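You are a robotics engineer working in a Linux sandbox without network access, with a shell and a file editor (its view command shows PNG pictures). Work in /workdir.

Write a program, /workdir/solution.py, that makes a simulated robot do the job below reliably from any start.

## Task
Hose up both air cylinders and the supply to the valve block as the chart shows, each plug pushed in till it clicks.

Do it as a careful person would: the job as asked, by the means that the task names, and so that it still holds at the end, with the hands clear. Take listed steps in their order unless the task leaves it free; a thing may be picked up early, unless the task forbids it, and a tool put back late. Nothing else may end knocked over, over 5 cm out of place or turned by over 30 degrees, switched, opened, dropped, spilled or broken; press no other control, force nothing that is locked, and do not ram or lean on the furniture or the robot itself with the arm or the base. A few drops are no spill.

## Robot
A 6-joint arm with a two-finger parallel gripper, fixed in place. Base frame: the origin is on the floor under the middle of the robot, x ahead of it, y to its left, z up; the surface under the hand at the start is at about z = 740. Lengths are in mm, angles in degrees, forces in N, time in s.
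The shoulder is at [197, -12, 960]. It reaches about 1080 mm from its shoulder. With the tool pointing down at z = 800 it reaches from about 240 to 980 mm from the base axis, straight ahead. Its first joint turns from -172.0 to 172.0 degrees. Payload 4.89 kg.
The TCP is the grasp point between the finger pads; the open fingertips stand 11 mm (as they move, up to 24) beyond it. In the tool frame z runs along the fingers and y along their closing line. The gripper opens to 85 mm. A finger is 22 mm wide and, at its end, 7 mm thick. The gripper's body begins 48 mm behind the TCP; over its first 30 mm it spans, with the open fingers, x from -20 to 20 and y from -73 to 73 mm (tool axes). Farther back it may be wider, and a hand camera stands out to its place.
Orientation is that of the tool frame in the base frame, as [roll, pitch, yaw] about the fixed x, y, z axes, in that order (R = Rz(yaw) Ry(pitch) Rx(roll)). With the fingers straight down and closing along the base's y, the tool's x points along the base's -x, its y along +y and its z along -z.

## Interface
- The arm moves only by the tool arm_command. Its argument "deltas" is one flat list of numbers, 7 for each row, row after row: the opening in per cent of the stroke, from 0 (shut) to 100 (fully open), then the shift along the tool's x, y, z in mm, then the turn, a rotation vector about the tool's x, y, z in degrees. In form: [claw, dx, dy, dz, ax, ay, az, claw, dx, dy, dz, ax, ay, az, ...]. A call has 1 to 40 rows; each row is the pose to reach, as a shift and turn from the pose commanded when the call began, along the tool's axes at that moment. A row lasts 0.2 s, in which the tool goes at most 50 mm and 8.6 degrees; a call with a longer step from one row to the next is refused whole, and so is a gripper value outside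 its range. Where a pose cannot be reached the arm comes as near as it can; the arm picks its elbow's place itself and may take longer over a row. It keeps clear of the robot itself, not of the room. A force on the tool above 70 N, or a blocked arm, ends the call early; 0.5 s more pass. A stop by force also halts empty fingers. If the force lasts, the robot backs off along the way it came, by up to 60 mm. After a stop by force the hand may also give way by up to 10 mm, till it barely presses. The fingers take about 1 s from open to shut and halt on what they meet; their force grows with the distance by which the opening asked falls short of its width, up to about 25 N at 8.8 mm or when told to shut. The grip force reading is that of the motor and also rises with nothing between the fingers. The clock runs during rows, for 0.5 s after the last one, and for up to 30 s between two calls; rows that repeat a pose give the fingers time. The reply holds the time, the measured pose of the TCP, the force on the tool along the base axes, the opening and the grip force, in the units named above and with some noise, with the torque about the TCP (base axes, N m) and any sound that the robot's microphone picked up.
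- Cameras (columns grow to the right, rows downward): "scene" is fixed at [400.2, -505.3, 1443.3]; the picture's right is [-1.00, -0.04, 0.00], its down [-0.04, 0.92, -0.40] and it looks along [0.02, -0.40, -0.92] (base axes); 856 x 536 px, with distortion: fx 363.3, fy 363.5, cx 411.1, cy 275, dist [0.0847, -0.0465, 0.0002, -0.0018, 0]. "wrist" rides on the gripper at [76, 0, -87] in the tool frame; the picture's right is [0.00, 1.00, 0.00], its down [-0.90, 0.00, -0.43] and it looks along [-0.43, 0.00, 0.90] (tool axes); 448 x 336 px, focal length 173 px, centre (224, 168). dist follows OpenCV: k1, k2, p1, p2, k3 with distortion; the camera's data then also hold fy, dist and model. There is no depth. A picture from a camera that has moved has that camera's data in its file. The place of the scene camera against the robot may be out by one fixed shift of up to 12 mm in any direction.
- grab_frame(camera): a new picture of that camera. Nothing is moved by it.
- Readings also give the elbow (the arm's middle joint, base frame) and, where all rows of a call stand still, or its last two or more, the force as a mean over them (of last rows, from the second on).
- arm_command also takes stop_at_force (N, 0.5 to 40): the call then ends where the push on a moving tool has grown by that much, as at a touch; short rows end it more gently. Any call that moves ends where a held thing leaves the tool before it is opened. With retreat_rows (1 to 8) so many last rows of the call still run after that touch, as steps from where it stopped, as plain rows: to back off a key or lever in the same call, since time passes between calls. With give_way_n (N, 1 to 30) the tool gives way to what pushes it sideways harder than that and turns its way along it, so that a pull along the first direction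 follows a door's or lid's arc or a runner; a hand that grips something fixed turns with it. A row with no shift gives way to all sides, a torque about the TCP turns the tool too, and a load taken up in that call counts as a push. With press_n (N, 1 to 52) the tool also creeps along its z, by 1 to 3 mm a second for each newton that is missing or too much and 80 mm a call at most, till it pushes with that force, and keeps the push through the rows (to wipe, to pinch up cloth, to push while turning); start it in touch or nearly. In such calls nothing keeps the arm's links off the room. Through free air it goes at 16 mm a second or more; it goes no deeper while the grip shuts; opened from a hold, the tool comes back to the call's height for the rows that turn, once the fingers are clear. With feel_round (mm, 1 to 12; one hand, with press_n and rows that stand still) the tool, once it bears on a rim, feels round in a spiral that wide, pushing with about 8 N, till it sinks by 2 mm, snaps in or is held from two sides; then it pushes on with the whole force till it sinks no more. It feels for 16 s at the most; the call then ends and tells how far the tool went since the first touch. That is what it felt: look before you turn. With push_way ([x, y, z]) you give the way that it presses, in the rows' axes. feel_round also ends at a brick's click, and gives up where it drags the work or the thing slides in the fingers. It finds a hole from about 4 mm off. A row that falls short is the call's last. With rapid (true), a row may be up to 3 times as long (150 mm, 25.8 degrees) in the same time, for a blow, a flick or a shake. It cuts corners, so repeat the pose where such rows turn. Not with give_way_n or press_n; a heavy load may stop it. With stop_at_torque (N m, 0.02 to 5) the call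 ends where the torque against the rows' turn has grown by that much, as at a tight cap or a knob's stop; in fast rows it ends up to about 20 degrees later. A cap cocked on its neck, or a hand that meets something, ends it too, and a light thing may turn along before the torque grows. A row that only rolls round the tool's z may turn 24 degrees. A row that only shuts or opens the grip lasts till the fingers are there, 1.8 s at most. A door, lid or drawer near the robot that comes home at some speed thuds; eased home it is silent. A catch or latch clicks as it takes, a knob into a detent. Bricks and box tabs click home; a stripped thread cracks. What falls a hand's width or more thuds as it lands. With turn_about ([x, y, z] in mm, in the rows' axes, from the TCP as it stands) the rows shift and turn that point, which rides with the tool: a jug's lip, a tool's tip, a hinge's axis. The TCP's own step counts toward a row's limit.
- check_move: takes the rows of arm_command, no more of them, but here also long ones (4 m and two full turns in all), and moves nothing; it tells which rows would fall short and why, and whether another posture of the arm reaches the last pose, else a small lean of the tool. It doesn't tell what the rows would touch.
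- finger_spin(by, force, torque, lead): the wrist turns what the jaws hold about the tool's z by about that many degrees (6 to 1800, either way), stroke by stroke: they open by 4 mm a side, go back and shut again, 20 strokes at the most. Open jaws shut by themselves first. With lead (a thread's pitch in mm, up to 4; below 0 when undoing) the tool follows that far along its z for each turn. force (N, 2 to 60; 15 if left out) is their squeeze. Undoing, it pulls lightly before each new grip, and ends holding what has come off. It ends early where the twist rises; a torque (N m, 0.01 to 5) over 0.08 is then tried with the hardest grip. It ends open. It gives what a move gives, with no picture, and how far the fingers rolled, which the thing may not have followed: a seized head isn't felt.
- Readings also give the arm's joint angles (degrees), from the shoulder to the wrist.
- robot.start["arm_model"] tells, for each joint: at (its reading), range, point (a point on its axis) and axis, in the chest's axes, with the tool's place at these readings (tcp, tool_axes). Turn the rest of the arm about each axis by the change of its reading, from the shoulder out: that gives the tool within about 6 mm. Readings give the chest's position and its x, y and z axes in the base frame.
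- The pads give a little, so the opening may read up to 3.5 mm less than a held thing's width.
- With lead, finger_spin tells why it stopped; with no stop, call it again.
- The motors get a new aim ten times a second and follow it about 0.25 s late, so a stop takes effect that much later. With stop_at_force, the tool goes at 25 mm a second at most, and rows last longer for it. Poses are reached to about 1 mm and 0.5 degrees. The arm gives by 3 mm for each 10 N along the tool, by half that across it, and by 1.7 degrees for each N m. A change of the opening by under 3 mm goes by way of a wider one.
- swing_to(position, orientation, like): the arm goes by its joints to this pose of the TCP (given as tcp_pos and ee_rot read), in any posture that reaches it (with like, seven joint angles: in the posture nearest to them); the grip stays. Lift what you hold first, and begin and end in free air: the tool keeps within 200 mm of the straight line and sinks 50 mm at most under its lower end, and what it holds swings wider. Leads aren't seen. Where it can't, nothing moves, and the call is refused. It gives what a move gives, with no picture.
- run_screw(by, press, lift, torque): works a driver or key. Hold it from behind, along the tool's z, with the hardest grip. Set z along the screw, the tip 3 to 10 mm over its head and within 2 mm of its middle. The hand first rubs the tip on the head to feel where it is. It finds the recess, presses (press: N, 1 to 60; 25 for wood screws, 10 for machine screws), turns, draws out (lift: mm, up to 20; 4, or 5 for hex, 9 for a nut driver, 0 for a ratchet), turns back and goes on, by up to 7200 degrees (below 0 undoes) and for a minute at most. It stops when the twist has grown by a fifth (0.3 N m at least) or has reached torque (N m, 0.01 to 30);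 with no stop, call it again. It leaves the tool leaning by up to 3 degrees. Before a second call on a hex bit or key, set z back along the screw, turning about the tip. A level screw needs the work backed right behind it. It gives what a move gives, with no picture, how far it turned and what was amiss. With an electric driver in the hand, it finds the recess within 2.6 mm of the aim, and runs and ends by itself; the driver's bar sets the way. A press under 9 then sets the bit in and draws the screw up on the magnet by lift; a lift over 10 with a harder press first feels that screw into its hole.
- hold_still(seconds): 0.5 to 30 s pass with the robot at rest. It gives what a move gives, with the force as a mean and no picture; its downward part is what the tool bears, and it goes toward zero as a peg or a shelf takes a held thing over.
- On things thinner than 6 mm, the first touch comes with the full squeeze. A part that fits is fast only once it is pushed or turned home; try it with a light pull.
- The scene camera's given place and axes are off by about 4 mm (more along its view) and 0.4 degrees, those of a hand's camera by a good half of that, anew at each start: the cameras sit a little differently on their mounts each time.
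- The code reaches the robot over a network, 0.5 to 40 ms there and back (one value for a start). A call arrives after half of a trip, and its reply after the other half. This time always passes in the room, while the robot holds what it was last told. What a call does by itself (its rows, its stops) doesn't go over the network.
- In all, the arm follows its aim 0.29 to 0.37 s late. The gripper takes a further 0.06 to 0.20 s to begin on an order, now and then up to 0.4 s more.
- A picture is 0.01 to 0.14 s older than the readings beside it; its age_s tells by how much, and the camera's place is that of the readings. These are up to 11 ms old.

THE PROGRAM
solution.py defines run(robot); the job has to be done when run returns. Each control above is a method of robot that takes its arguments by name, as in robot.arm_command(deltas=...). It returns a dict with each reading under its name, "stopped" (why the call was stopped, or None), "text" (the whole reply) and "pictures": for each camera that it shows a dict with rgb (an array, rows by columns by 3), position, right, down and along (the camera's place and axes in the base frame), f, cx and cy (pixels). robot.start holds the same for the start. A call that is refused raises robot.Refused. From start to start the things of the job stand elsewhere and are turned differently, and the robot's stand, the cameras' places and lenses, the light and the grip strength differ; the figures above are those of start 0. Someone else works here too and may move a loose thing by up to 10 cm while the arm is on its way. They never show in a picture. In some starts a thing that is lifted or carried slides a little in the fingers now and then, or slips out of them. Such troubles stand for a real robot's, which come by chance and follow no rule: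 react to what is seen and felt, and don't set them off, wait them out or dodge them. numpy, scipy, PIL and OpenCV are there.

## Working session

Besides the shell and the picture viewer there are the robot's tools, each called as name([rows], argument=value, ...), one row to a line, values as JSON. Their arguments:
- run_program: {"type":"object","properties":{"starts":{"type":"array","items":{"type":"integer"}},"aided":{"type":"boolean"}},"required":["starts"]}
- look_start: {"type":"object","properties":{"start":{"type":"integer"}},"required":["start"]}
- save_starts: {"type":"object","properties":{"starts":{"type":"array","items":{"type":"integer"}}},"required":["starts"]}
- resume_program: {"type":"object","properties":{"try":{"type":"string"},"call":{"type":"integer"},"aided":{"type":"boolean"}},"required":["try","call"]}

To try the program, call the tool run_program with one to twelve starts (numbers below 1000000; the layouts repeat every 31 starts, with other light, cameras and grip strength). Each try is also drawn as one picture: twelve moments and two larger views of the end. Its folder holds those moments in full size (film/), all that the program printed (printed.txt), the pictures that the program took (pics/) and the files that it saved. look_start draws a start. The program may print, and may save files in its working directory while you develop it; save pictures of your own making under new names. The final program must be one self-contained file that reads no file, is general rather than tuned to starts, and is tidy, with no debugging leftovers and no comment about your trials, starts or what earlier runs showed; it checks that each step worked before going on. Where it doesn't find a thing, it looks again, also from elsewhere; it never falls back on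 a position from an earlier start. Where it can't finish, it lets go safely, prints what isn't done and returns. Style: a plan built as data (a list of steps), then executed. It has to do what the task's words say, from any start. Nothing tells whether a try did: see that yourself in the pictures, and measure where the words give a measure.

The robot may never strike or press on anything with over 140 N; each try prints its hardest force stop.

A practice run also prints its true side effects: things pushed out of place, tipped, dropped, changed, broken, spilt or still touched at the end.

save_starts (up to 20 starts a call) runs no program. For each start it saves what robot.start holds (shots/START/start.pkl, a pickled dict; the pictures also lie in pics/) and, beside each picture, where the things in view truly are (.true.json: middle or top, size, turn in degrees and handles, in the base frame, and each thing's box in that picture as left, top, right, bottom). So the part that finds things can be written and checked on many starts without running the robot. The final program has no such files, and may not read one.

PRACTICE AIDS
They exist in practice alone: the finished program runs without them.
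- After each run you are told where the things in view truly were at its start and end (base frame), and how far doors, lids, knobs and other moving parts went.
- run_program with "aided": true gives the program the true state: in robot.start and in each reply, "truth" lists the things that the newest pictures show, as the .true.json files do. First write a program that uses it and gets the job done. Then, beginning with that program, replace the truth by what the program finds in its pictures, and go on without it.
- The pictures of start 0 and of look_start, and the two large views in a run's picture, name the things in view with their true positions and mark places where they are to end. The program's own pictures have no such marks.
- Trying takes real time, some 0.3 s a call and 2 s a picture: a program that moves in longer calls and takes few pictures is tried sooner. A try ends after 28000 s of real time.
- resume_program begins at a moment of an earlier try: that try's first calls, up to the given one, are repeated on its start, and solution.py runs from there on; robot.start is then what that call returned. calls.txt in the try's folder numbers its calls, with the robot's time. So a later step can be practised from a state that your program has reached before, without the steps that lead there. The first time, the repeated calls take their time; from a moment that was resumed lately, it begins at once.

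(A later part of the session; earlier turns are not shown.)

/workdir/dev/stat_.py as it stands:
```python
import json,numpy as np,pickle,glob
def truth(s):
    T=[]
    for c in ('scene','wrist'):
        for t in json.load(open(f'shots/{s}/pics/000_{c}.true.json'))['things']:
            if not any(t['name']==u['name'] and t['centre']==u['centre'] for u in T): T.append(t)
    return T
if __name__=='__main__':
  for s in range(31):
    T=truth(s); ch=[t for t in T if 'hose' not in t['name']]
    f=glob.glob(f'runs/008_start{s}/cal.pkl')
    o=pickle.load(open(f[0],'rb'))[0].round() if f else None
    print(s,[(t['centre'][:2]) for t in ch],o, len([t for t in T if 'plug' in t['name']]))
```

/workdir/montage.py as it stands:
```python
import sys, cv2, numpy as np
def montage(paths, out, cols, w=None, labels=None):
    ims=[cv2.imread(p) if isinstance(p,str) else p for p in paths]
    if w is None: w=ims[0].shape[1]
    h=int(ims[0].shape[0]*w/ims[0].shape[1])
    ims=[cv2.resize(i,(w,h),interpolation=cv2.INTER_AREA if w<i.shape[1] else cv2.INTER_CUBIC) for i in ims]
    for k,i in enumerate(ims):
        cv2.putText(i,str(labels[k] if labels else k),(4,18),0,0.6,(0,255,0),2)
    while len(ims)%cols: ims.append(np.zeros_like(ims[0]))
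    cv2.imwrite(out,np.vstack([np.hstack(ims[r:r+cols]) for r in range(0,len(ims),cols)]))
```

run_program(starts=[186,187,189,190,192,193,197,209,195,201,212,199], aided=false)

```text
start 186: the program ran to its end; ended at 1164 s after 615 calls; force stops 0; side effects: none; picture: runs/024_start186/film.png
truly, at the start (base frame, mm): red air hose middle [568.0, -346.0, 743.0]; red hose plug middle [883.0, -350.0, 747.0], turned 1.0 degrees; red hose plug middle [253.0, -342.0, 747.0], turned 1.0 degrees; yellow air hose middle [605.0, -377.0, 744.0]; yellow hose plug middle [834.0, -387.0, 747.0], turned 0.0 degrees; yellow hose plug middle [375.0, -366.0, 747.0], turned 0.0 degrees; yellow air hose middle [492.0, -470.0, 744.0]; yellow hose plug middle [717.0, -438.0, 747.0], turned 4.0 degrees; yellow hose plug middle [284.0, -559.0, 747.0], turned 43.0 degrees; blue air hose middle [699.0, -534.0, 744.0]; blue hose plug middle [859.0, -518.0, 747.0], turned 5.0 degrees; blue hose plug middle [540.0, -549.0, 747.0], turned 5.0 degrees; blue air hose middle [230.0, -596.0, 798.0]; blue hose plug middle [336.0, -688.0, 760.0], turned -22.0 degrees; blue hose plug middle [117.0, -501.0, 752.0], turned -76.0 degrees
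truly, at the end (base frame, mm): red air hose middle [683.0, -428.0, 761.0]; red hose plug middle [860.0, -567.0, 787.0], turned -1.0 degrees; red hose plug middle [500.0, -568.0, 787.0], turned -17.0 degrees; yellow air hose middle [364.0, -455.0, 766.0]; yellow hose plug middle [262.0, -568.0, 787.0], turned -151.0 degrees; yellow hose plug middle [466.0, -568.0, 787.0], turned 5.0 degrees; yellow air hose middle [636.0, -455.0, 765.0]; yellow hose plug middle [738.0, -568.0, 787.0], turned -111.0 degrees; yellow hose plug middle [534.0, -568.0, 787.0], turned 171.0 degrees; blue air hose middle [395.0, -480.0, 780.0]; blue hose plug middle [432.0, -568.0, 787.0], turned -166.0 degrees; blue hose plug middle [358.0, -568.0, 787.0], turned -180.0 degrees; blue air hose middle [606.0, -480.0, 785.0]; blue hose plug middle [642.0, -568.0, 787.0], turned 1.0 degrees; blue hose plug middle [568.0, -568.0, 787.0], turned -1.0 degrees
All five hoses are plugged in at both ends.

start 187: the program ran to its end; ended at 1157 s after 629 calls; force stops 0; side effects: none; picture: runs/024_start187/film.png
truly, at the start (base frame, mm): red air hose middle [472.0, -425.0, 745.0]; red hose plug middle [772.0, -512.0, 748.0], turned 153.0 degrees; red hose plug middle [162.0, -375.0, 747.0], turned -9.0 degrees; yellow air hose middle [619.0, -468.0, 744.0]; yellow hose plug middle [392.0, -438.0, 747.0], turned -10.0 degrees; yellow air hose middle [401.0, -455.0, 744.0]; yellow hose plug middle [625.0, -504.0, 747.0], turned -19.0 degrees; yellow hose plug middle [174.0, -420.0, 747.0], turned -7.0 degrees; blue air hose middle [683.0, -597.0, 744.0]; blue hose plug middle [523.0, -590.0, 747.0], turned -3.0 degrees; blue air hose middle [377.0, -530.0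, 744.0]; blue hose plug middle [537.0, -540.0, 747.0], turned -4.0 degrees; blue hose plug middle [218.0, -521.0, 747.0], turned -4.0 degrees; hose chart middle [490.0, -880.0, 873.0], turned -174.0 degrees
truly, at the end (base frame, mm): red air hose middle [683.0, -478.0, 760.0]; red hose plug middle [860.0, -617.0, 787.0], turned -2.0 degrees; red hose plug middle [500.0, -617.0, 787.0], turned 143.0 degrees; yellow air hose middle [636.0, -505.0, 765.0]; yellow hose plug middle [738.0, -617.0, 787.0], turned -137.0 degrees; yellow hose plug middle [534.0, -618.0, 787.0], turned 170.0 degrees; yellow air hose middle [364.0, -505.0, 764.0]; yellow hose plug middle [466.0, -618.0, 786.0], turned -171.0 degrees; yellow hose plug middle [262.0, -617.0, 787.0], turned 167.0 degrees; blue air hose middle [398.0, -530.0, 780.0]; blue hose plug middle [358.0, -617.0, 787.0], turned 0.0 degrees; blue hose plug middle [432.0, -618.0, 787.0], turned -2.0 degrees; blue air hose middle [608.0, -529.0, 780.0]; blue hose plug middle [642.0, -617.0, 787.0], turned -175.0 degrees; blue hose plug middle [568.0, -617.0, 787.0], turned -159.0 degrees
All five hoses are plugged in at both ends.

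start 189: the program ran to its end; ended at 1126 s after 605 calls; force stops 0; side effects: none; picture: runs/024_start189/film.png
truly, at the start (base frame, mm): red air hose middle [632.0, -405.0, 743.0]; red hose plug middle [946.0, -426.0, 747.0], turned -2.0 degrees; red hose plug middle [317.0, -383.0, 747.0], turned -2.0 degrees; yellow air hose middle [569.0, -482.0, 747.0]; yellow hose plug middle [794.0, -440.0, 748.0], turned 98.0 degrees; yellow hose plug middle [356.0, -564.0, 748.0], turned -63.0 degrees; yellow air hose middle [450.0, -460.0, 746.0]; yellow hose plug middle [673.0, -438.0, 748.0], turned 85.0 degrees; yellow hose plug middle [250.0, -560.0, 748.0], turned -54.0 degrees; blue air hose middle [661.0, -509.0, 745.0]; blue hose plug middle [820.0, -494.0, 749.0], turned 104.0 degrees; blue hose plug middle [501.0, -521.0, 749.0], turned -96.0 degrees; blue air hose middle [308.0, -499.0, 744.0]; blue hose plug middle [466.0, -526.0, 748.0], turned 39.0 degrees; blue hose plug middle [149.0, -487.0, 747.0], turned -4.0 degrees
truly, at the end (base frame, mm): red air hose middle [732.0, -429.0, 760.0]; red hose plug middle [550.0, -568.0, 786.0], turned -176.0 degrees; red hose plug middle [910.0, -567.0, 787.0], turned 179.0 degrees; yellow air hose middle [686.0, -456.0, 768.0]; yellow hose plug middle [788.0, -568.0, 787.0], turned 0.0 degrees; yellow hose plug middle [584.0, -568.0, 787.0], turned 0.0 degrees; yellow air hose middle [414.0, -456.0, 767.0]; yellow hose plug middle [516.0, -568.0, 787.0], turned -1.0 degrees; yellow hose plug middle [312.0, -568.0, 787.0], turned 0.0 degrees; blue air hose middle [653.0, -480.0, 785.0]; blue hose plug middle [692.0, -567.0, 787.0], turned 0.0 degrees; blue hose plug middle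 [618.0, -568.0, 787.0], turned 0.0 degrees; blue air hose middle [447.0, -480.0, 780.0]; blue hose plug middle [482.0, -568.0, 787.0], turned -163.0 degrees; blue hose plug middle [408.0, -568.0, 787.0], turned 8.0 degrees
All five hoses are plugged in at both ends.

start 190: the program ran to its end; ended at 923 s after 500 calls; force stops 0; side effects: none; picture: runs/024_start190/film.png
truly, at the start (base frame, mm): red air hose middle [496.0, -418.0, 743.0]; red hose plug middle [809.0, -452.0, 747.0], turned -5.0 degrees; red hose plug middle [183.0, -385.0, 747.0], turned 0.0 degrees; yellow air hose middle [540.0, -397.0, 746.0]; yellow hose plug middle [770.0, -387.0, 747.0], turned 5.0 degrees; yellow hose plug middle [313.0, -429.0, 748.0], turned -166.0 degrees; yellow air hose middle [547.0, -491.0, 744.0]; yellow hose plug middle [776.0, -517.0, 747.0], turned -2.0 degrees; yellow hose plug middle [319.0, -466.0, 747.0], turned -4.0 degrees; blue air hose middle [731.0, -482.0, 744.0]; blue hose plug middle [889.0, -508.0, 747.0], turned -10.0 degrees; blue hose plug middle [573.0, -457.0, 747.0], turned -8.0 degrees; blue air hose middle [393.0, -521.0, 744.0]; blue hose plug middle [553.0, -512.0, 747.0], turned 2.0 degrees; blue hose plug middle [234.0, -531.0, 747.0], turned 5.0 degrees
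truly, at the end (base frame, mm): red air hose middle [732.0, -428.0, 760.0]; red hose plug middle [550.0, -567.0, 787.0], turned -169.0 degrees; red hose plug middle [910.0, -568.0, 787.0], turned 180.0 degrees; yellow air hose middle [687.0, -455.0, 766.0]; yellow hose plug middle [788.0, -568.0, 787.0], turned -2.0 degrees; yellow hose plug middle [584.0, -568.0, 787.0], turned 30.0 degrees; yellow air hose middle [413.0, -455.0, 764.0]; yellow hose plug middle [516.0, -567.0, 787.0], turned -169.0 degrees; yellow hose plug middle [312.0, -568.0, 787.0], turned 136.0 degrees; blue air hose middle [657.0, -480.0, 779.0]; blue hose plug middle [692.0, -567.0, 787.0], turned -179.0 degrees; blue hose plug middle [618.0, -568.0, 787.0], turned 88.0 degrees; blue air hose middle [447.0, -479.0, 780.0]; blue hose plug middle [482.0, -567.0, 787.0], turned -144.0 degrees; blue hose plug middle [408.0, -568.0, 787.0], turned -57.0 degrees
All five hoses are plugged in at both ends.

start 192: the program ran to its end; ended at 1042 s after 554 calls; force stops 0; side effects: none; picture: runs/024_start192/film.png
truly, at the start (base frame, mm): red air hose middle [550.0, -390.0, 743.0]; red hose plug middle [864.0, -380.0, 747.0], turned 3.0 degrees; red hose plug middle [236.0, -391.0, 747.0], turned -10.0 degrees; yellow air hose middle [586.0, -343.0, 744.0]; yellow hose plug middle [815.0, -334.0, 747.0], turned 8.0 degrees; yellow hose plug middle [362.0, -305.0, 747.0], turned -22.0 degrees; yellow air hose middle [373.0, -539.0, 744.0]; yellow hose plug middle [603.0, -530.0, 747.0], turned 5.0 degrees; yellow hose plug middle [143.0, -548.0, 747.0], turned 4.0 degrees; blue air hose middle [692.0, -510.0, 744.0]; blue hose plug middle [852.0, -516.0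, 747.0], turned -3.0 degrees; blue hose plug middle [532.0, -503.0, 747.0], turned -2.0 degrees; blue air hose middle [321.0, -435.0, 744.0]; blue hose plug middle [480.0, -459.0, 747.0], turned -9.0 degrees; blue hose plug middle [163.0, -411.0, 747.0], turned -9.0 degrees
truly, at the end (base frame, mm): red air hose middle [632.0, -428.0, 761.0]; red hose plug middle [810.0, -568.0, 787.0], turned -2.0 degrees; red hose plug middle [450.0, -568.0, 787.0], turned 86.0 degrees; yellow air hose middle [314.0, -455.0, 766.0]; yellow hose plug middle [416.0, -568.0, 787.0], turned -176.0 degrees; yellow hose plug middle [212.0, -568.0, 787.0], turned -148.0 degrees; yellow air hose middle [588.0, -456.0, 763.0]; yellow hose plug middle [484.0, -567.0, 787.0], turned -7.0 degrees; yellow hose plug middle [688.0, -568.0, 787.0], turned -24.0 degrees; blue air hose middle [555.0, -480.0, 780.0]; blue hose plug middle [518.0, -567.0, 787.0], turned 4.0 degrees; blue hose plug middle [592.0, -568.0, 787.0], turned 22.0 degrees; blue air hose middle [345.0, -479.0, 779.0]; blue hose plug middle [382.0, -567.0, 787.0], turned -51.0 degrees; blue hose plug middle [308.0, -568.0, 787.0], turned 169.0 degrees
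All five hoses are plugged in at both ends.

start 193: the program ran to its end; ended at 987 s after 516 calls; force stops 0; side effects: none; picture: runs/024_start193/film.png
truly, at the start (base frame, mm): red air hose middle [363.0, -345.0, 745.0]; red hose plug middle [671.0, -399.0, 747.0], turned -164.0 degrees; red hose plug middle [54.0, -354.0, 747.0], turned 23.0 degrees; yellow air hose middle [467.0, -371.0, 744.0]; yellow hose plug middle [695.0, -338.0, 747.0], turned 3.0 degrees; yellow hose plug middle [240.0, -404.0, 747.0], turned 6.0 degrees; yellow air hose middle [285.0, -482.0, 744.0]; yellow hose plug middle [515.0, -488.0, 747.0], turned 1.0 degrees; yellow hose plug middle [55.0, -477.0, 747.0], turned 0.0 degrees; blue air hose middle [649.0, -414.0, 744.0]; blue hose plug middle [808.0, -396.0, 747.0], turned 9.0 degrees; blue hose plug middle [490.0, -428.0, 747.0], turned 6.0 degrees; blue air hose middle [185.0, -519.0, 744.0]; blue hose plug middle [344.0, -502.0, 747.0], turned 5.0 degrees; blue hose plug middle [26.0, -535.0, 747.0], turned 6.0 degrees
truly, at the end (base frame, mm): red air hose middle [632.0, -378.0, 761.0]; red hose plug middle [450.0, -518.0, 787.0], turned 116.0 degrees; red hose plug middle [810.0, -518.0, 787.0], turned 176.0 degrees; yellow air hose middle [315.0, -405.0, 767.0]; yellow hose plug middle [416.0, -518.0, 787.0], turned -128.0 degrees; yellow hose plug middle [212.0, -518.0, 787.0], turned -132.0 degrees; yellow air hose middle [587.0, -406.0, 764.0]; yellow hose plug middle [688.0, -518.0, 787.0], turned -174.0 degrees; yellow hose plug middle [484.0, -518.0, 787.0], turned -48.0 degrees; blue air hose middle [347.0, -430.0, 779.0]; blue hose plug middle [382.0, -518.0, 787.0],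 turned 169.0 degrees; blue hose plug middle [308.0, -518.0, 787.0], turned 31.0 degrees; blue air hose middle [558.0, -430.0, 780.0]; blue hose plug middle [592.0, -518.0, 787.0], turned 122.0 degrees; blue hose plug middle [518.0, -518.0, 787.0], turned -51.0 degrees
All five hoses are plugged in at both ends.

start 197: the program ran to its end; ended at 1092 s after 603 calls; force stops 0; side effects: none; picture: runs/024_start197/film.png
truly, at the start (base frame, mm): red air hose middle [627.0, -276.0, 743.0]; red hose plug middle [942.0, -289.0, 747.0], turned 0.0 degrees; red hose plug middle [312.0, -263.0, 747.0], turned -1.0 degrees; yellow air hose middle [778.0, -355.0, 744.0]; yellow hose plug middle [1008.0, -350.0, 747.0], turned 8.0 degrees; yellow hose plug middle [548.0, -361.0, 747.0], turned 4.0 degrees; yellow air hose middle [586.0, -384.0, 744.0]; yellow hose plug middle [816.0, -379.0, 747.0], turned 7.0 degrees; yellow hose plug middle [356.0, -389.0, 747.0], turned 4.0 degrees; blue air hose middle [817.0, -419.0, 744.0]; blue hose plug middle [976.0, -403.0, 747.0], turned 5.0 degrees; blue hose plug middle [658.0, -434.0, 747.0], turned 5.0 degrees; blue air hose middle [427.0, -474.0, 744.0]; blue hose plug middle [586.0, -493.0, 747.0], turned -7.0 degrees; blue hose plug middle [268.0, -456.0, 747.0], turned -7.0 degrees
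truly, at the end (base frame, mm): red air hose middle [783.0, -379.0, 760.0]; red hose plug middle [600.0, -518.0, 787.0], turned -172.0 degrees; red hose plug middle [960.0, -517.0, 787.0], turned 179.0 degrees; yellow air hose middle [464.0, -405.0, 764.0]; yellow hose plug middle [362.0, -518.0, 787.0], turned -11.0 degrees; yellow hose plug middle [566.0, -517.0, 787.0], turned 18.0 degrees; yellow air hose middle [737.0, -405.0, 765.0]; yellow hose plug middle [634.0, -517.0, 787.0], turned -8.0 degrees; yellow hose plug middle [838.0, -518.0, 787.0], turned 175.0 degrees; blue air hose middle [704.0, -430.0, 779.0]; blue hose plug middle [668.0, -518.0, 787.0], turned 0.0 degrees; blue hose plug middle [742.0, -518.0, 787.0], turned 6.0 degrees; blue air hose middle [497.0, -429.0, 779.0]; blue hose plug middle [532.0, -518.0, 787.0], turned -37.0 degrees; blue hose plug middle [458.0, -517.0, 787.0], turned -17.0 degrees; hose chart middle [648.0, -722.0, 873.0], turned -179.0 degrees
All five hoses are plugged in at both ends.

start 209: the program ran to its end; ended at 1276 s after 705 calls; force stops 0; side effects: none; picture: runs/024_start209/film.png
truly, at the start (base frame, mm): red air hose middle [466.0, -280.0, 743.0]; red hose plug middle [781.0, -284.0, 747.0], turned 1.0 degrees; red hose plug middle [151.0, -275.0, 747.0], turned 1.0 degrees; yellow air hose middle [657.0, -334.0, 744.0]; yellow hose plug middle [887.0, -344.0, 747.0], turned 1.0 degrees; yellow hose plug middle [427.0, -324.0, 747.0], turned 0.0 degrees; yellow air hose middle [348.0, -466.0, 749.0]; yellow hose plug middle [478.0, -645.0, 748.0], turned 26.0 degrees; yellow hose plug middle [154.0, -357.0, 747.0], turned -108.0 degrees; blue air hose middle [726.0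, -373.0, 744.0]; blue hose plug middle [886.0, -383.0, 747.0], turned -4.0 degrees; blue hose plug middle [567.0, -356.0, 747.0], turned -11.0 degrees; blue air hose middle [436.0, -471.0, 744.0]; blue hose plug middle [596.0, -472.0, 747.0], turned -2.0 degrees; blue hose plug middle [276.0, -471.0, 747.0], turned -3.0 degrees; hose chart middle [533.0, -762.0, 873.0], turned -176.0 degrees
truly, at the end (base frame, mm): red air hose middle [733.0, -378.0, 761.0]; red hose plug middle [910.0, -518.0, 787.0], turned -3.0 degrees; red hose plug middle [550.0, -518.0, 787.0], turned 22.0 degrees; yellow air hose middle [686.0, -405.0, 765.0]; yellow hose plug middle [788.0, -518.0, 787.0], turned -119.0 degrees; yellow hose plug middle [584.0, -518.0, 787.0], turned 167.0 degrees; yellow air hose middle [413.0, -406.0, 766.0]; yellow hose plug middle [516.0, -518.0, 786.0], turned -1.0 degrees; yellow hose plug middle [312.0, -518.0, 787.0], turned 0.0 degrees; blue air hose middle [445.0, -429.0, 780.0]; blue hose plug middle [482.0, -517.0, 787.0], turned -1.0 degrees; blue hose plug middle [408.0, -518.0, 787.0], turned -91.0 degrees; blue air hose middle [657.0, -429.0, 779.0]; blue hose plug middle [692.0, -517.0, 787.0], turned -116.0 degrees; blue hose plug middle [618.0, -517.0, 787.0], turned 9.0 degrees
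All five hoses are plugged in at both ends.

start 195: the program ran to its end; ended at 1578 s after 865 calls; force stops 0; side effects: none; picture: runs/024_start195/film.png
truly, at the start (base frame, mm): red air hose middle [545.0, -310.0, 743.0]; red hose plug middle [859.0, -311.0, 747.0], turned 3.0 degrees; red hose plug middle [230.0, -319.0, 747.0], turned 8.0 degrees; yellow air hose middle [547.0, -351.0, 746.0]; yellow hose plug middle [773.0, -393.0, 748.0], turned -102.0 degrees; yellow hose plug middle [319.0, -323.0, 747.0], turned 89.0 degrees; yellow air hose middle [407.0, -339.0, 745.0]; yellow hose plug middle [627.0, -280.0, 748.0], turned -70.0 degrees; yellow hose plug middle [178.0, -356.0, 747.0], turned 92.0 degrees; blue air hose middle [681.0, -433.0, 744.0]; blue hose plug middle [836.0, -393.0, 747.0], turned 22.0 degrees; blue hose plug middle [525.0, -470.0, 747.0], turned 16.0 degrees; blue air hose middle [175.0, -511.0, 744.0]; blue hose plug middle [328.0, -465.0, 747.0], turned 16.0 degrees; blue hose plug middle [21.0, -558.0, 747.0], turned 17.0 degrees
truly, at the end (base frame, mm): red air hose middle [632.0, -377.0, 761.0]; red hose plug middle [810.0, -517.0, 787.0], turned -1.0 degrees; red hose plug middle [450.0, -517.0, 787.0], turned -178.0 degrees; yellow air hose middle [587.0, -405.0, 765.0]; yellow hose plug middle [688.0, -518.0, 787.0], turned -51.0 degrees; yellow hose plug middle [484.0, -518.0, 787.0], turned 170.0 degrees; yellow air hose middle [314.0, -404.0, 768.0]; yellow hose plug middle [416.0, -517.0, 787.0], turned 180.0 degrees; yellow hose plug middle [212.0, -518.0, 787.0], turned 179.0 degrees; blue air hose middle [555.0, -429.0, 780.0]; blue hose plug middle [592.0, -517.0, 787.0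], turned -147.0 degrees; blue hose plug middle [518.0, -517.0, 787.0], turned -178.0 degrees; blue air hose middle [348.0, -429.0, 779.0]; blue hose plug middle [308.0, -517.0, 787.0], turned -157.0 degrees; blue hose plug middle [382.0, -518.0, 787.0], turned 1.0 degrees
All five hoses are plugged in at both ends.

start 201: the program ran to its end; ended at 1260 s after 695 calls; force stops 0; side effects: none; picture: runs/024_start201/film.png
truly, at the start (base frame, mm): red air hose middle [700.0, -287.0, 743.0]; red hose plug middle [1014.0, -268.0, 747.0], turned 6.0 degrees; red hose plug middle [385.0, -306.0, 747.0], turned 5.0 degrees; yellow air hose middle [575.0, -458.0, 745.0]; yellow hose plug middle [805.0, -462.0, 747.0], turned 5.0 degrees; yellow hose plug middle [350.0, -420.0, 748.0], turned 164.0 degrees; yellow air hose middle [603.0, -356.0, 744.0]; yellow hose plug middle [833.0, -367.0, 747.0], turned 3.0 degrees; yellow hose plug middle [374.0, -344.0, 747.0], turned 0.0 degrees; blue air hose middle [860.0, -473.0, 744.0]; blue hose plug middle [1018.0, -446.0, 747.0], turned 5.0 degrees; blue hose plug middle [702.0, -500.0, 747.0], turned 12.0 degrees; blue air hose middle [323.0, -464.0, 744.0]; blue hose plug middle [468.0, -397.0, 747.0], turned 25.0 degrees; blue hose plug middle [171.0, -513.0, 747.0], turned 11.0 degrees
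truly, at the end (base frame, mm): red air hose middle [782.0, -378.0, 761.0]; red hose plug middle [600.0, -517.0, 787.0], turned -179.0 degrees; red hose plug middle [960.0, -518.0, 787.0], turned 180.0 degrees; yellow air hose middle [468.0, -406.0, 764.0]; yellow hose plug middle [362.0, -518.0, 787.0], turned -7.0 degrees; yellow hose plug middle [566.0, -517.0, 786.0], turned 10.0 degrees; yellow air hose middle [736.0, -405.0, 766.0]; yellow hose plug middle [838.0, -518.0, 787.0], turned -3.0 degrees; yellow hose plug middle [634.0, -518.0, 787.0], turned 170.0 degrees; blue air hose middle [494.0, -430.0, 780.0]; blue hose plug middle [532.0, -518.0, 787.0], turned -51.0 degrees; blue hose plug middle [458.0, -518.0, 787.0], turned -70.0 degrees; blue air hose middle [707.0, -429.0, 779.0]; blue hose plug middle [742.0, -517.0, 787.0], turned -180.0 degrees; blue hose plug middle [668.0, -518.0, 787.0], turned 112.0 degrees
All five hoses are plugged in at both ends.

start 212: the program ran to its end; ended at 1231 s after 669 calls; force stops 0; side effects: none; picture: runs/024_start212/film.png
truly, at the start (base frame, mm): red air hose middle [701.0, -303.0, 743.0]; red hose plug middle [1013.0, -266.0, 747.0], turned 9.0 degrees; red hose plug middle [388.0, -340.0, 747.0], turned 9.0 degrees; yellow air hose middle [621.0, -428.0, 746.0]; yellow hose plug middle [844.0, -372.0, 747.0], turned 16.0 degrees; yellow hose plug middle [395.0, -470.0, 747.0], turned 5.0 degrees; yellow air hose middle [610.0, -434.0, 744.0]; yellow hose plug middle [837.0, -471.0, 747.0], turned 0.0 degrees; yellow hose plug middle [385.0, -385.0, 747.0], turned -7.0 degrees; blue air hose middle [746.0, -430.0, 746.0]; blue hose plug middle [904.0, -407.0, 747.0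], turned 7.0 degrees; blue hose plug middle [588.0, -457.0, 748.0], turned -169.0 degrees; blue air hose middle [398.0, -487.0, 744.0]; blue hose plug middle [558.0, -485.0, 747.0], turned 0.0 degrees; blue hose plug middle [238.0, -489.0, 747.0], turned 1.0 degrees
truly, at the end (base frame, mm): red air hose middle [783.0, -379.0, 761.0]; red hose plug middle [600.0, -518.0, 787.0], turned 178.0 degrees; red hose plug middle [960.0, -518.0, 787.0], turned 178.0 degrees; yellow air hose middle [737.0, -405.0, 766.0]; yellow hose plug middle [838.0, -518.0, 787.0], turned -16.0 degrees; yellow hose plug middle [634.0, -518.0, 787.0], turned 169.0 degrees; yellow air hose middle [465.0, -405.0, 766.0]; yellow hose plug middle [362.0, -518.0, 787.0], turned 0.0 degrees; yellow hose plug middle [566.0, -518.0, 787.0], turned 104.0 degrees; blue air hose middle [704.0, -430.0, 780.0]; blue hose plug middle [742.0, -518.0, 787.0], turned -169.0 degrees; blue hose plug middle [668.0, -518.0, 787.0], turned -3.0 degrees; blue air hose middle [494.0, -429.0, 780.0]; blue hose plug middle [458.0, -518.0, 787.0], turned 3.0 degrees; blue hose plug middle [532.0, -517.0, 787.0], turned 110.0 degrees
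All five hoses are plugged in at both ends.

start 199: the program ran to its end; ended at 988 s after 536 calls; force stops 0; side effects: none; picture: runs/024_start199/film.png
truly, at the start (base frame, mm): red air hose middle [534.0, -479.0, 743.0]; red hose plug middle [838.0, -400.0, 747.0], turned 19.0 degrees; red hose plug middle [228.0, -555.0, 747.0], turned 19.0 degrees; yellow air hose middle [556.0, -429.0, 746.0]; yellow hose plug middle [766.0, -506.0, 748.0], turned 144.0 degrees; yellow hose plug middle [329.0, -416.0, 747.0], turned 4.0 degrees; yellow air hose middle [336.0, -437.0, 745.0]; yellow hose plug middle [566.0, -434.0, 747.0], turned 94.0 degrees; yellow hose plug middle [106.0, -431.0, 747.0], turned -93.0 degrees; blue air hose middle [622.0, -567.0, 744.0]; blue hose plug middle [781.0, -553.0, 747.0], turned 5.0 degrees; blue hose plug middle [462.0, -580.0, 747.0], turned 4.0 degrees; blue air hose middle [253.0, -486.0, 744.0]; blue hose plug middle [410.0, -458.0, 747.0], turned 7.0 degrees; blue hose plug middle [99.0, -529.0, 747.0], turned 25.0 degrees
truly, at the end (base frame, mm): red air hose middle [582.0, -478.0, 761.0]; red hose plug middle [760.0, -618.0, 787.0], turned -2.0 degrees; red hose plug middle [400.0, -617.0, 787.0], turned 173.0 degrees; yellow air hose middle [536.0, -505.0, 766.0]; yellow hose plug middle [638.0, -618.0, 787.0], turned -178.0 degrees; yellow hose plug middle [434.0, -618.0, 787.0], turned 174.0 degrees; yellow air hose middle [264.0, -506.0, 766.0]; yellow hose plug middle [366.0, -618.0, 787.0], turned -1.0 degrees; yellow hose plug middle [162.0, -618.0, 787.0], turned 0.0 degrees; blue air hose middle [507.0, -530.0, 780.0]; blue hose plug middle [468.0, -617.0, 787.0],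 turned -120.0 degrees; blue hose plug middle [542.0, -618.0, 787.0], turned -168.0 degrees; blue air hose middle [297.0, -530.0, 779.0]; blue hose plug middle [332.0, -618.0, 787.0], turned -146.0 degrees; blue hose plug middle [258.0, -618.0, 787.0], turned 1.0 degrees
All five hoses are plugged in at both ends.
```

```bash
cd /workdir && cmp solution.py lib.py && cat src/*.py | cmp - solution.py && echo "plain build unchanged"; ls runs/024_start186 runs/024_start186/film; sed -n 1,6p runs/024_start186/calls.txt | cut -c1-300; echo ...; for d in runs/024_*; do echo "$d: $(cat $d/printed.txt | tr '\n' ' ')"; done; cat runs/024_*/calls.txt | sed 's/[-0-9.]\+/N/g' | cut -c1-160 | sort | uniq -c | sort -rn | head -30
```

```text
plain build unchanged
runs/024_start186:
calls.txt
film
film.png
pics
printed.txt
solution.py

runs/024_start186/film:
00_0s.png
01_39s.png
02_80s.png
03_126s.png
04_193s.png
05_283s.png
06_355s.png
07_501s.png
08_697s.png
09_914s.png
10_1020s.png
11_1164s.png
1 3.5 s arm_command
2 3.5 s grab_frame
3 6.4 s arm_command
4 6.4 s grab_frame
5 9.3 s arm_command
6 9.4 s grab_frame
...
runs/024_start186: All five hoses are plugged in at both ends. 
runs/024_start187: All five hoses are plugged in at both ends. 
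runs/024_start189: All five hoses are plugged in at both ends. 
runs/024_start190: All five hoses are plugged in at both ends. 
runs/024_start192: All five hoses are plugged in at both ends. 
runs/024_start193: All five hoses are plugged in at both ends. 
runs/024_start195: All five hoses are plugged in at both ends. 
runs/024_start197: All five hoses are plugged in at both ends. 
runs/024_start199: All five hoses are plugged in at both ends. 
runs/024_start201: All five hoses are plugged in at both ends. 
runs/024_start209: All five hoses are plugged in at both ends. 
runs/024_start212: All five hoses are plugged in at both ends. 
   5265 N N s arm_command
   2227 N N s grab_frame
```

```bash
cd /workdir && ls runs/024_start195/pics | head -6; ls runs/024_start195/pics | wc -l; python3 - <<'E'
import glob,re
for d in sorted(glob.glob('runs/024_*')):
    L=[l.split() for l in open(d+'/calls.txt')]
    s=''.join('g' if l[3]=='grab_frame' else 'a' for l in L); t=[float(l[1]) for l in L]
    pos=16; out=[]; first=True
    # a survey is nine (move, picture) pairs in a row
    ms=[m for m in re.finditer(r'g(?:a{1,2}g){8}',s[pos:])]
    for m,n in zip(ms,ms[1:]):
        seg=s[pos+m.end():pos+n.start()]
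        out.append('%dp/%da/%.0fs@%d'%(seg.count('g'),seg.count('a'),t[pos+n.start()]-t[pos+m.end()-1],pos+m.end()) if seg.count('g')!=4 else '.')
    print(d[-3:],'surveys',len(ms),' '.join(out))
E
```

```text
000_scene.json
000_scene.png
000_wrist.json
000_wrist.png
002_wrist.json
002_wrist.png
550
186 surveys 15 . 0p/10a/32s@82 3p/8a/29s@109 3p/8a/29s@137 0p/11a/36s@165 . . . . . . . . .
187 surveys 15 . . 3p/13a/36s@125 . . . 0p/1a/13s@309 0p/1a/2s@328 6p/17a/44s@347 . . . . .
189 surveys 14 5p/33a/89s@34 0p/11a/32s@89 . . . . . . 3p/8a/26s@406 0p/12a/30s@434 . . .
190 surveys 11 . . . . . . . . . .
192 surveys 12 6p/36a/99s@34 . . 3p/8a/28s@187 . . . 5p/35a/113s@352 . . .
193 surveys 11 . . . . . . . . . .
195 surveys 24 . 3p/9a/30s@86 3p/8a/29s@115 0p/11a/34s@143 3p/7a/26s@171 . . . . 0p/6a/22s@382 0p/11a/32s@405 0p/10a/33s@433 0p/10a/31s@460 0p/11a/34s@487 0p/11a/32s@515 0p/11a/33s@543 0p/9a/32s@571 0p/12a/33s@597 . . . . .
197 surveys 13 7p/46a/115s@34 3p/8a/30s@104 . . 3p/9a/29s@222 . 5p/37a/111s@294 . 5p/39a/110s@398 5p/29a/63s@459 . .
199 surveys 12 . . . . . 3p/11a/31s@260 5p/27a/61s@291 . . . .
201 surveys 14 . 3p/9a/30s@80 . 0p/12a/36s@154 . . . . 12p/90a/205s@376 . . . 5p/31a/65s@641
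209 surveys 17 . 0p/11a/34s@82 0p/11a/35s@110 3p/9a/30s@138 . . 3p/9a/26s@261 . . . 3p/16a/56s@433 . . 5p/39a/102s@569 3p/8a/24s@630 .
212 surveys 16 5p/33a/93s@34 0p/11a/33s@89 0p/11a/36s@117 0p/12a/32s@145 3p/8a/29s@174 0p/12a/36s@202 . . . . . . . 5p/34a/110s@558 5p/32a/63s@614
```

```bash
cd /workdir && python3 - <<'E'
import glob,cv2,numpy as np
ims=[]
for d in sorted(glob.glob('runs/024_*')):
    im=cv2.imread(sorted(glob.glob(d+'/film/*.png'))[-1]); 
    if not ims: print(im.shape)
    im=cv2.resize(im,(640,int(640*im.shape[0]/im.shape[1])),interpolation=cv2.INTER_AREA)
    cv2.putText(im,d[-3:],(8,24),0,0.8,(0,255,0),2); ims.append(im)
cv2.imwrite('v/end024.png',np.vstack([np.hstack(ims[i:i+3]) for i in range(0,12,3)]))
E
```

```text
(400, 640, 3)
```

View /workdir/runs/024_start195/film.png

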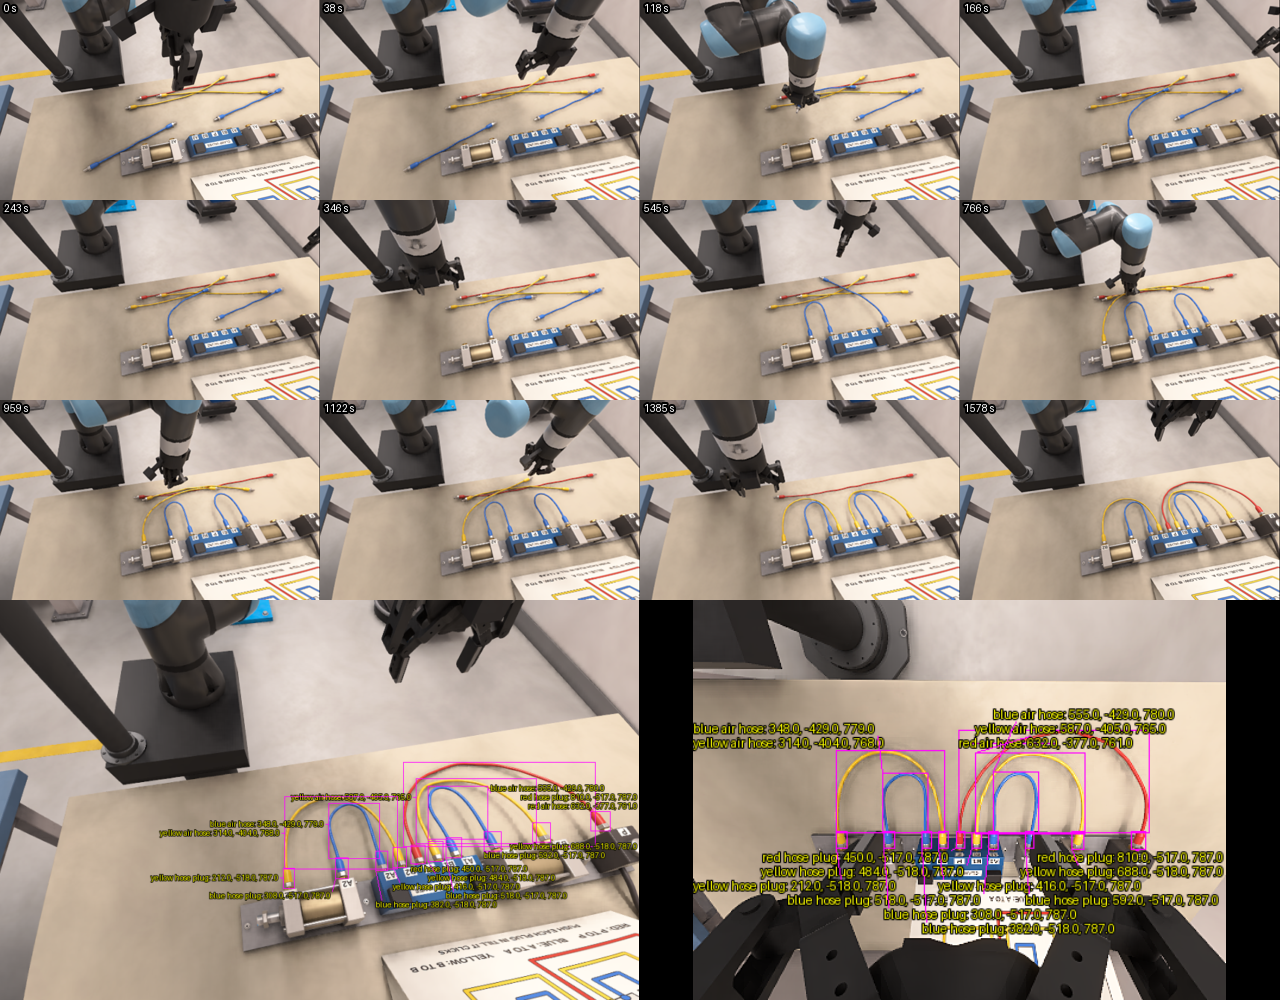

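View /workdir/v/end024.png

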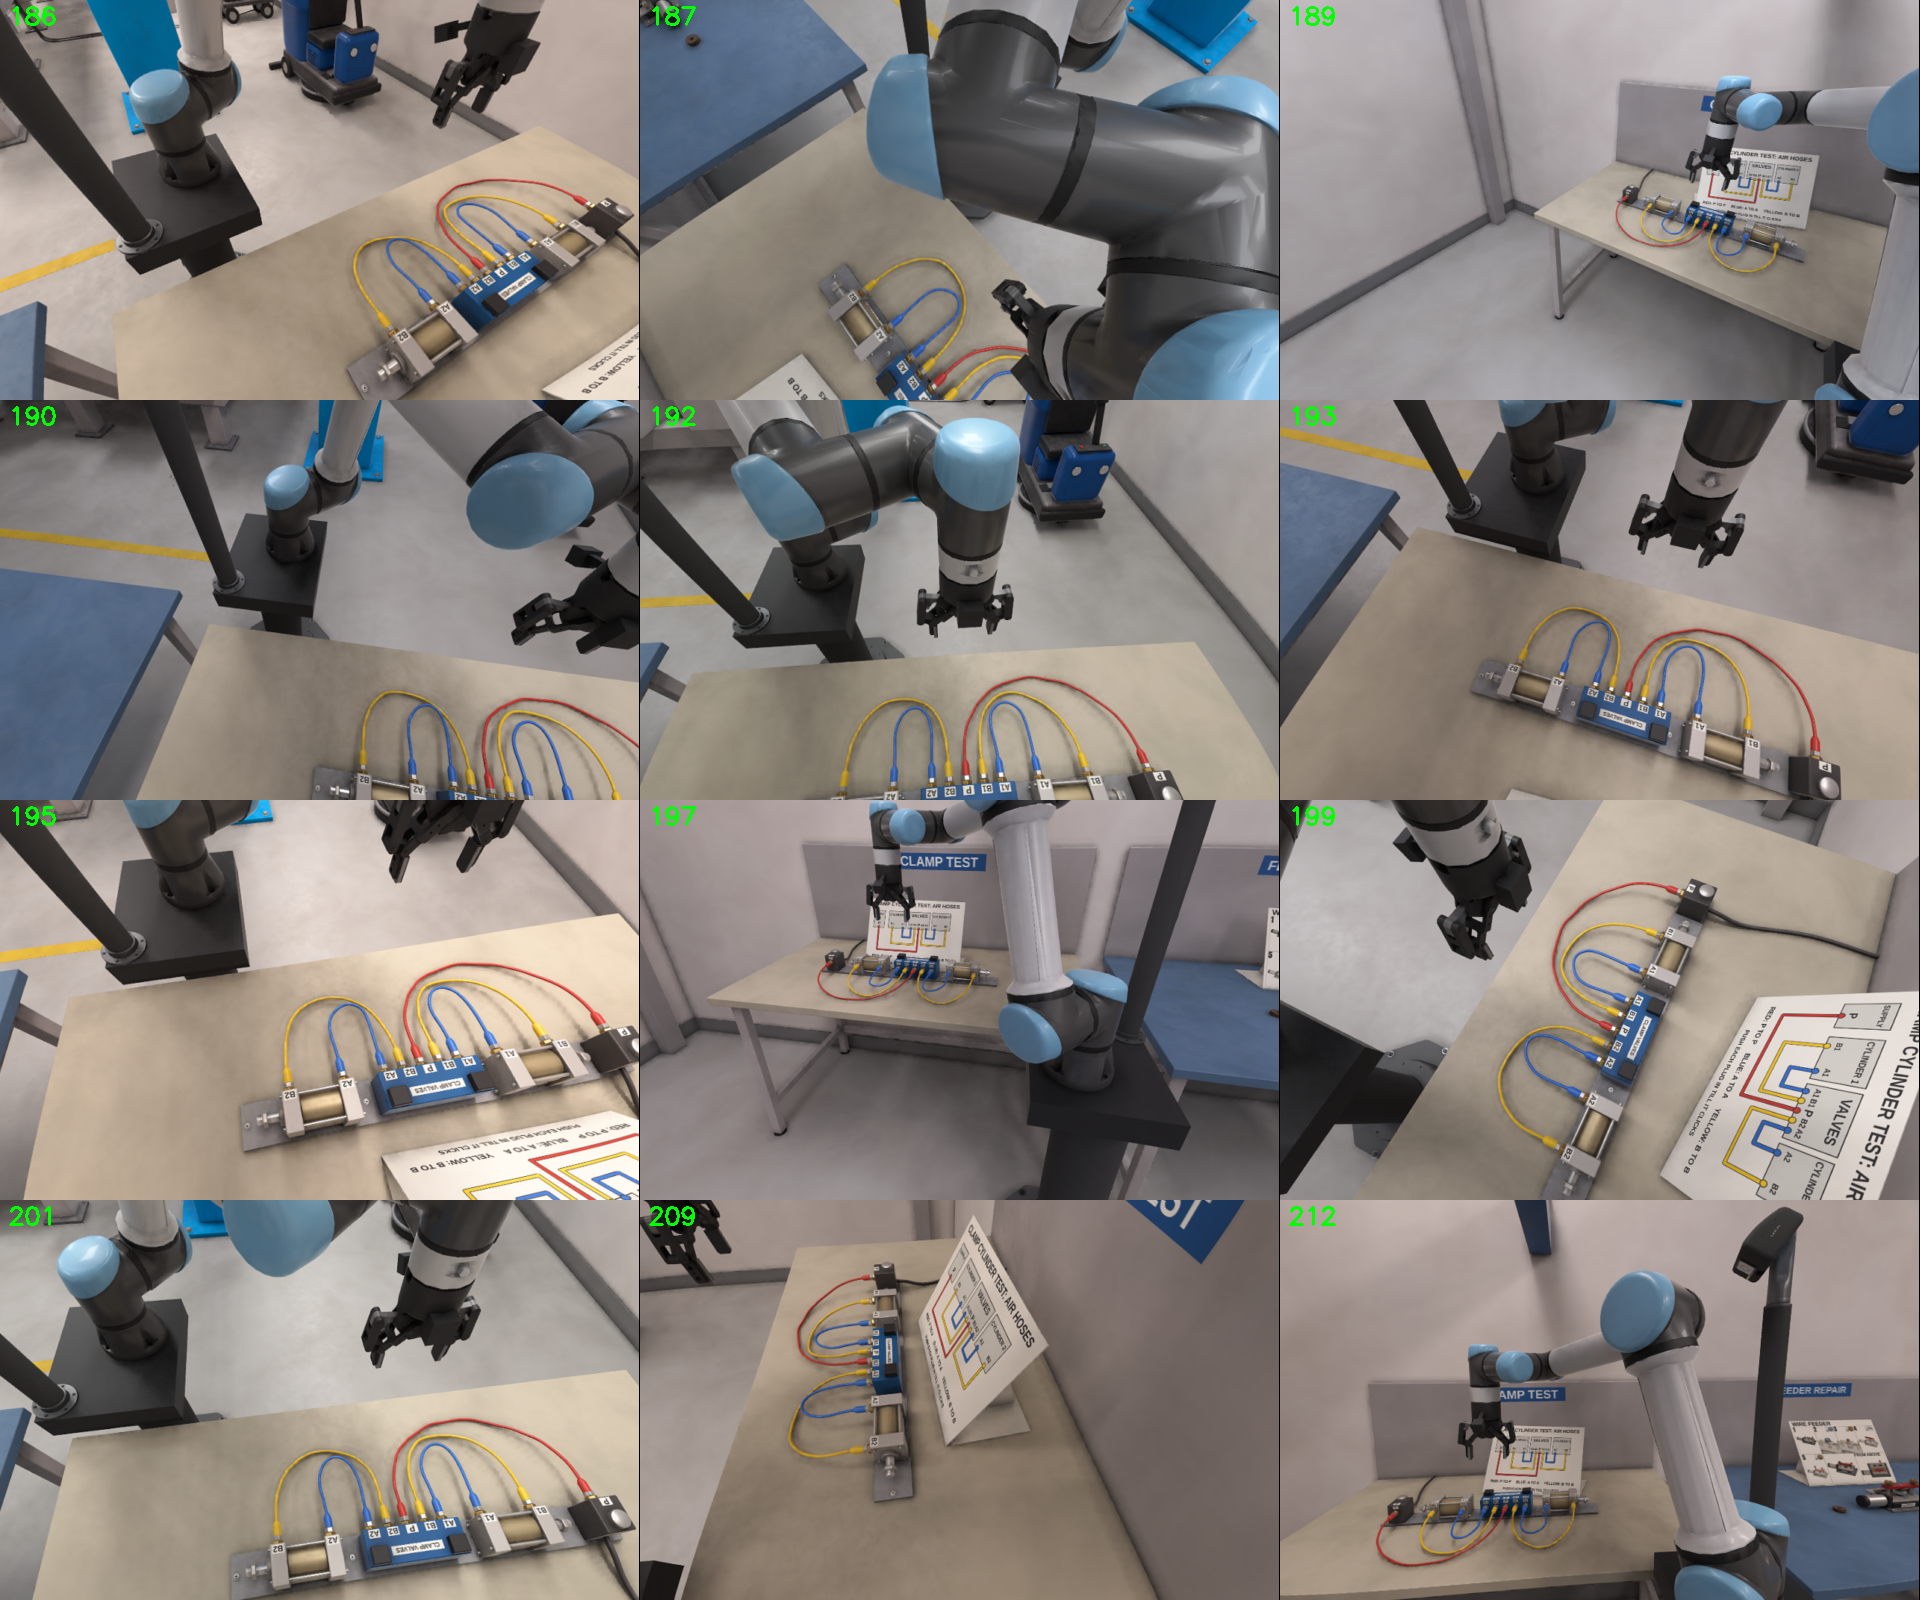

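```bash
cd /workdir && sed -n 376,480p runs/024_start201/calls.txt | awk '{printf "%s:%s%s ", $1,$2,($4=="grab_frame"?"G":"")}'; echo; ls runs/024_start201/pics | grep png | awk -F_ '$1>=376 && $1<=500' | tr '\n' ' '; cat runs/024_start201/pics/002_wrist.json; cat dev/res.py dev/load.py
```

```text
376:671.8G 377:684.6 378:684.6G 379:686.5 380:686.5G 381:688.0 382:688.1G 383:689.5 384:690.3 385:692.0 386:692.8 387:694.2 388:702.9 389:711.5 390:716.1 391:720.9 392:725.8 393:731.0 394:736.2 395:741.3 396:746.3 397:746.3G 398:749.7 399:751.0 400:753.4 401:754.6 402:758.1 403:758.1G 404:758.9 405:761.4 406:762.6 407:766.0 408:766.0G 409:766.9 410:769.3 411:770.7 412:772.1 413:773.6 414:775.0 415:776.4 416:779.9 417:779.9G 418:780.7 419:783.1 420:784.6 421:786.0 422:787.4 423:788.9 424:792.3 425:792.3G 426:793.1 427:794.0 428:796.4 429:797.8 430:799.2 431:800.7 432:802.1 433:803.5 434:807.0 435:807.0G 436:807.8 437:808.6 438:811.1 439:812.5 440:813.9 441:815.4 442:816.8 443:818.2 444:821.6 445:821.6G 446:822.6 447:823.4 448:824.2 449:826.7 450:828.1 451:829.5 452:831.0 453:832.4 454:833.6 455:834.8 456:836.1 457:837.3 458:838.5 459:839.5 460:843.0 461:843.0G 462:844.0 463:844.9 464:845.7 465:846.5 466:847.5 467:849.9 468:851.3 469:852.7 470:854.2 471:855.6 472:857.0 473:860.5 474:860.5G 475:869.4 476:871.1 477:872.6 478:876.6 479:876.6G 480:878.5 
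376_wrist.png 378_wrist.png 387_wrist.png 402_wrist.png 404_wrist.png 406_wrist.png 408_wrist.png 410_wrist.png 412_wrist.png 414_wrist.png 416_wrist.png 418_wrist.png 421_wrist.png 423_wrist.png 425_wrist.png 441_wrist.png 447_wrist.png 453_wrist.png 462_wrist.png 470_wrist.png 481_wrist.png 491_wrist.png {"position": [452.3, -326.0, 1165.8], "right": [1.0, 0.0032, -0.0023], "down": [0.0039, -0.9049, 0.4255], "along": [-0.0006, -0.4255, -0.9049], "f": 173.4, "cx": 224.0, "cy": 168.0, "age_s": 0.018}# usage: res.py RUN:call ... -> dev/dbg_res.py (debug hooks + the calibrations of those moments), and builds
import sys,pickle,os
import numpy as np
T={}
for a in sys.argv[1:]:
    d,c=a.split(':'); r=pickle.load(open(f'runs/{d}/w020.pkl','rb'))
    t=[float(l.split()[1]) for l in open(f'runs/{d}/calls.txt') if l.split()[0]==c][0]
    T[t]=(r['frame'][0].tolist(),float(r['frame'][1]),r['mount'].tolist(),np.asarray(r['white']).tolist())
open('dev/dbg_res.py','w').write(open('dev/dbg.py').read()+'''
RESUME=%r
def preset(job):
    job.latched=set(PORTS)
    o,y,m,w=RESUME[min(RESUME,key=lambda t:abs(t-job.robot.start['clock']))]
    job.arm.frame,job.mount,job.white=Frame(np.array(o),y),np.array(m),np.array(w,np.float32)
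PLAN[0]=Step('preset',preset)
'''%T)
os.system('python3 build.py dev/dbg_res.py')
import sys,pickle,glob,json,time; sys.path.insert(0,'.'); sys.path.insert(0,'dev')
from lib import *
from montage import montage
from stat_ import truth
np.set_printoptions(precision=1, suppress=True, linewidth=170)
def load(d,names):
    o,yaw,m,white=pickle.load(open(d+'/cal.pkl','rb')); V=[]
    if o[2]>770: o=o-[0,0,47]
    rail=Frame(o,yaw)
    for n in names:
        r=pickle.load(open(f'{d}/{n}.pkl','rb')); v=View(r['pictures']['wrist'],r['reading']['finger_gap'],white).locate(m,rail).witness(); v.raw=r['pictures']['wrist']['rgb']; v.reading=r['reading']; V.append(v)
    return rail,V
def big(v,k=3): return cv2.resize(np.ascontiguousarray(v.raw[...,::-1]),None,fx=k,fy=k,interpolation=cv2.INTER_CUBIC)
def line(im,v,pts,col,k=3,w=1):
    p=(v.project(pts)+0.5)*k-0.5
    cv2.polylines(im,[np.int32(np.clip(p,-1e4,1e4)*16)],False,col,w,cv2.LINE_AA,4)
def box(im,v,lo,hi,col=(0,255,0),k=3):
    C=np.array(list(itertools.product(*zip(lo,hi))))
    for i in range(8):
        for j in range(i):
            if (C[i]!=C[j]).sum()==1: line(im,v,C[[i,j]],col,k)
BGR={'red':(60,60,255),'yellow':(0,230,255),'blue':(255,130,40)}
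def top(E,lo=0,hi=3):
    im=sum(np.clip(E.sure[c][:,:,lo:hi].max(2),0,1)[...,None]*np.array(BGR[c]) for c in COLOURS)
    return np.ascontiguousarray(np.uint8(np.clip(im,0,255)).transpose(1,0,2))
SURVEY=['a0']+['v%d'%i for i in range(7)]
def px(p): return (np.asarray(p)[...,:2]-Evidence.LOW[:2])/2
def draw(E,layouts,k=2):
    im=cv2.resize(top(E,0,3)//2,None,fx=k,fy=k,interpolation=cv2.INTER_LINEAR)
    for c,(lay,plugs,m) in layouts.items():
        for i,h in enumerate(lay):
            if h: cv2.polylines(im,[np.int32((px(h.path)+.25)*k*16)],False,BGR[c] if i==0 else (255,255,255),1,cv2.LINE_AA,4)
        for p in plugs:
            cv2.arrowedLine(im,tuple(np.int32(px(p.point(25.))*k).tolist()),tuple(np.int32(px(p.point(-25.))*k).tolist()),(0,255,0),1,cv2.LINE_AA,0,0.2)
    return im
def view(d,n):
    r=pickle.load(open(f'{d}/w{n:03d}.pkl','rb')); p=r['picture']; p['rgb']=cv2.imdecode(p['rgb'],1)
    v=View(p,r['gap'],r['white']).locate(r['mount'],Frame(*r['frame'])); v.raw=p['rgb']; v.meta=r
    return v
def sketch(S,k=0.6):
    im=np.full((int(440*k),int(1000*k),3),70,np.uint8)
    f=lambda p:np.int32((np.asarray(p)[...,:2]+(480,110))*k*16)
    for lo,hi in FIXTURES: cv2.rectangle(im,tuple(f(lo).tolist()),tuple(f(hi).tolist()),(140,140,140),1,8,4)
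    segs=[(a[2],c,a,b) for c,P in S['hoses'] for a,b in zip(P,P[1:])]
    for z,c,a,b in sorted(segs,key=lambda s:s[0]):
        cv2.line(im,tuple(f(a).tolist()),tuple(f(b).tolist()),BGR[c],2 if z<14 else 4,cv2.LINE_AA,4)
    for c,m,y,r,s in S['plugs']:
        cv2.line(im,tuple(f(m).tolist()),tuple(f(m+22*bearing(y)).tolist()),BGR[c],int(13*k),cv2.LINE_AA,4)
        cv2.line(im,tuple(f(m-3*bearing(y)).tolist()),tuple(f(m-25*bearing(y)).tolist()),(255,255,255),int(7*k),cv2.LINE_AA,4)
    return im
class FakeRobot:
    def __init__(s,k=0): s.start=pickle.load(open(f'shots/{k}/start.pkl','rb'))
def replay(d,n):
    S=pickle.load(open(f'{d}/s{n:03d}.pkl','rb')); V=[view(d,k) for k in range(S['pics'][0],S['pics'][1]+1)]
    job=Job(FakeRobot()); job.arm.frame=Frame(*V[0].meta['frame']); job.mount=V[0].meta['mount']; job.white=V[0].meta['white']
    job.scene=Scene.seen_in([v.witness() for v in V],set(PORTS))
    return job,job.scene,V
def fmt(x):
    if isinstance(x,Pose): return 'Pose%s%s'%(x.place,x.angles)
    if isinstance(x,Plug): return 'Plug(%s %s y%.0f r%.1f s%.2f)'%(x.colour,x.middle,x.yaw,x.rise,x.score)
    if isinstance(x,Grip): return 'Grip(%s gap %.0f cost %.0f shove %.0f)'%(fmt(x.pose),x.gap,x.cost,np.linalg.norm(x.shove))
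    if isinstance(x,Pick): return 'Pick(%s %s %s lane %s)'%(fmt(x.plug),x.port,fmt(x.grip),x.lay and x.lay.lane)
    if isinstance(x,Shift): return 'Shift(%s w%.0f to %s run %s)'%(fmt(x.grip),x.width,fmt(x.goal),x.run and fmt(x.run[-1]))
    if isinstance(x,Hose): return 'Hose(%.1f)'%x.cost
    if isinstance(x,(tuple,list)): return '('+', '.join(map(fmt,x))+')'
    if isinstance(x,np.ndarray) and x.ndim==2: return 'curve to %s'%x[-1,:2]
    if isinstance(x,float): return '%.1f'%x
    return str(x)
```

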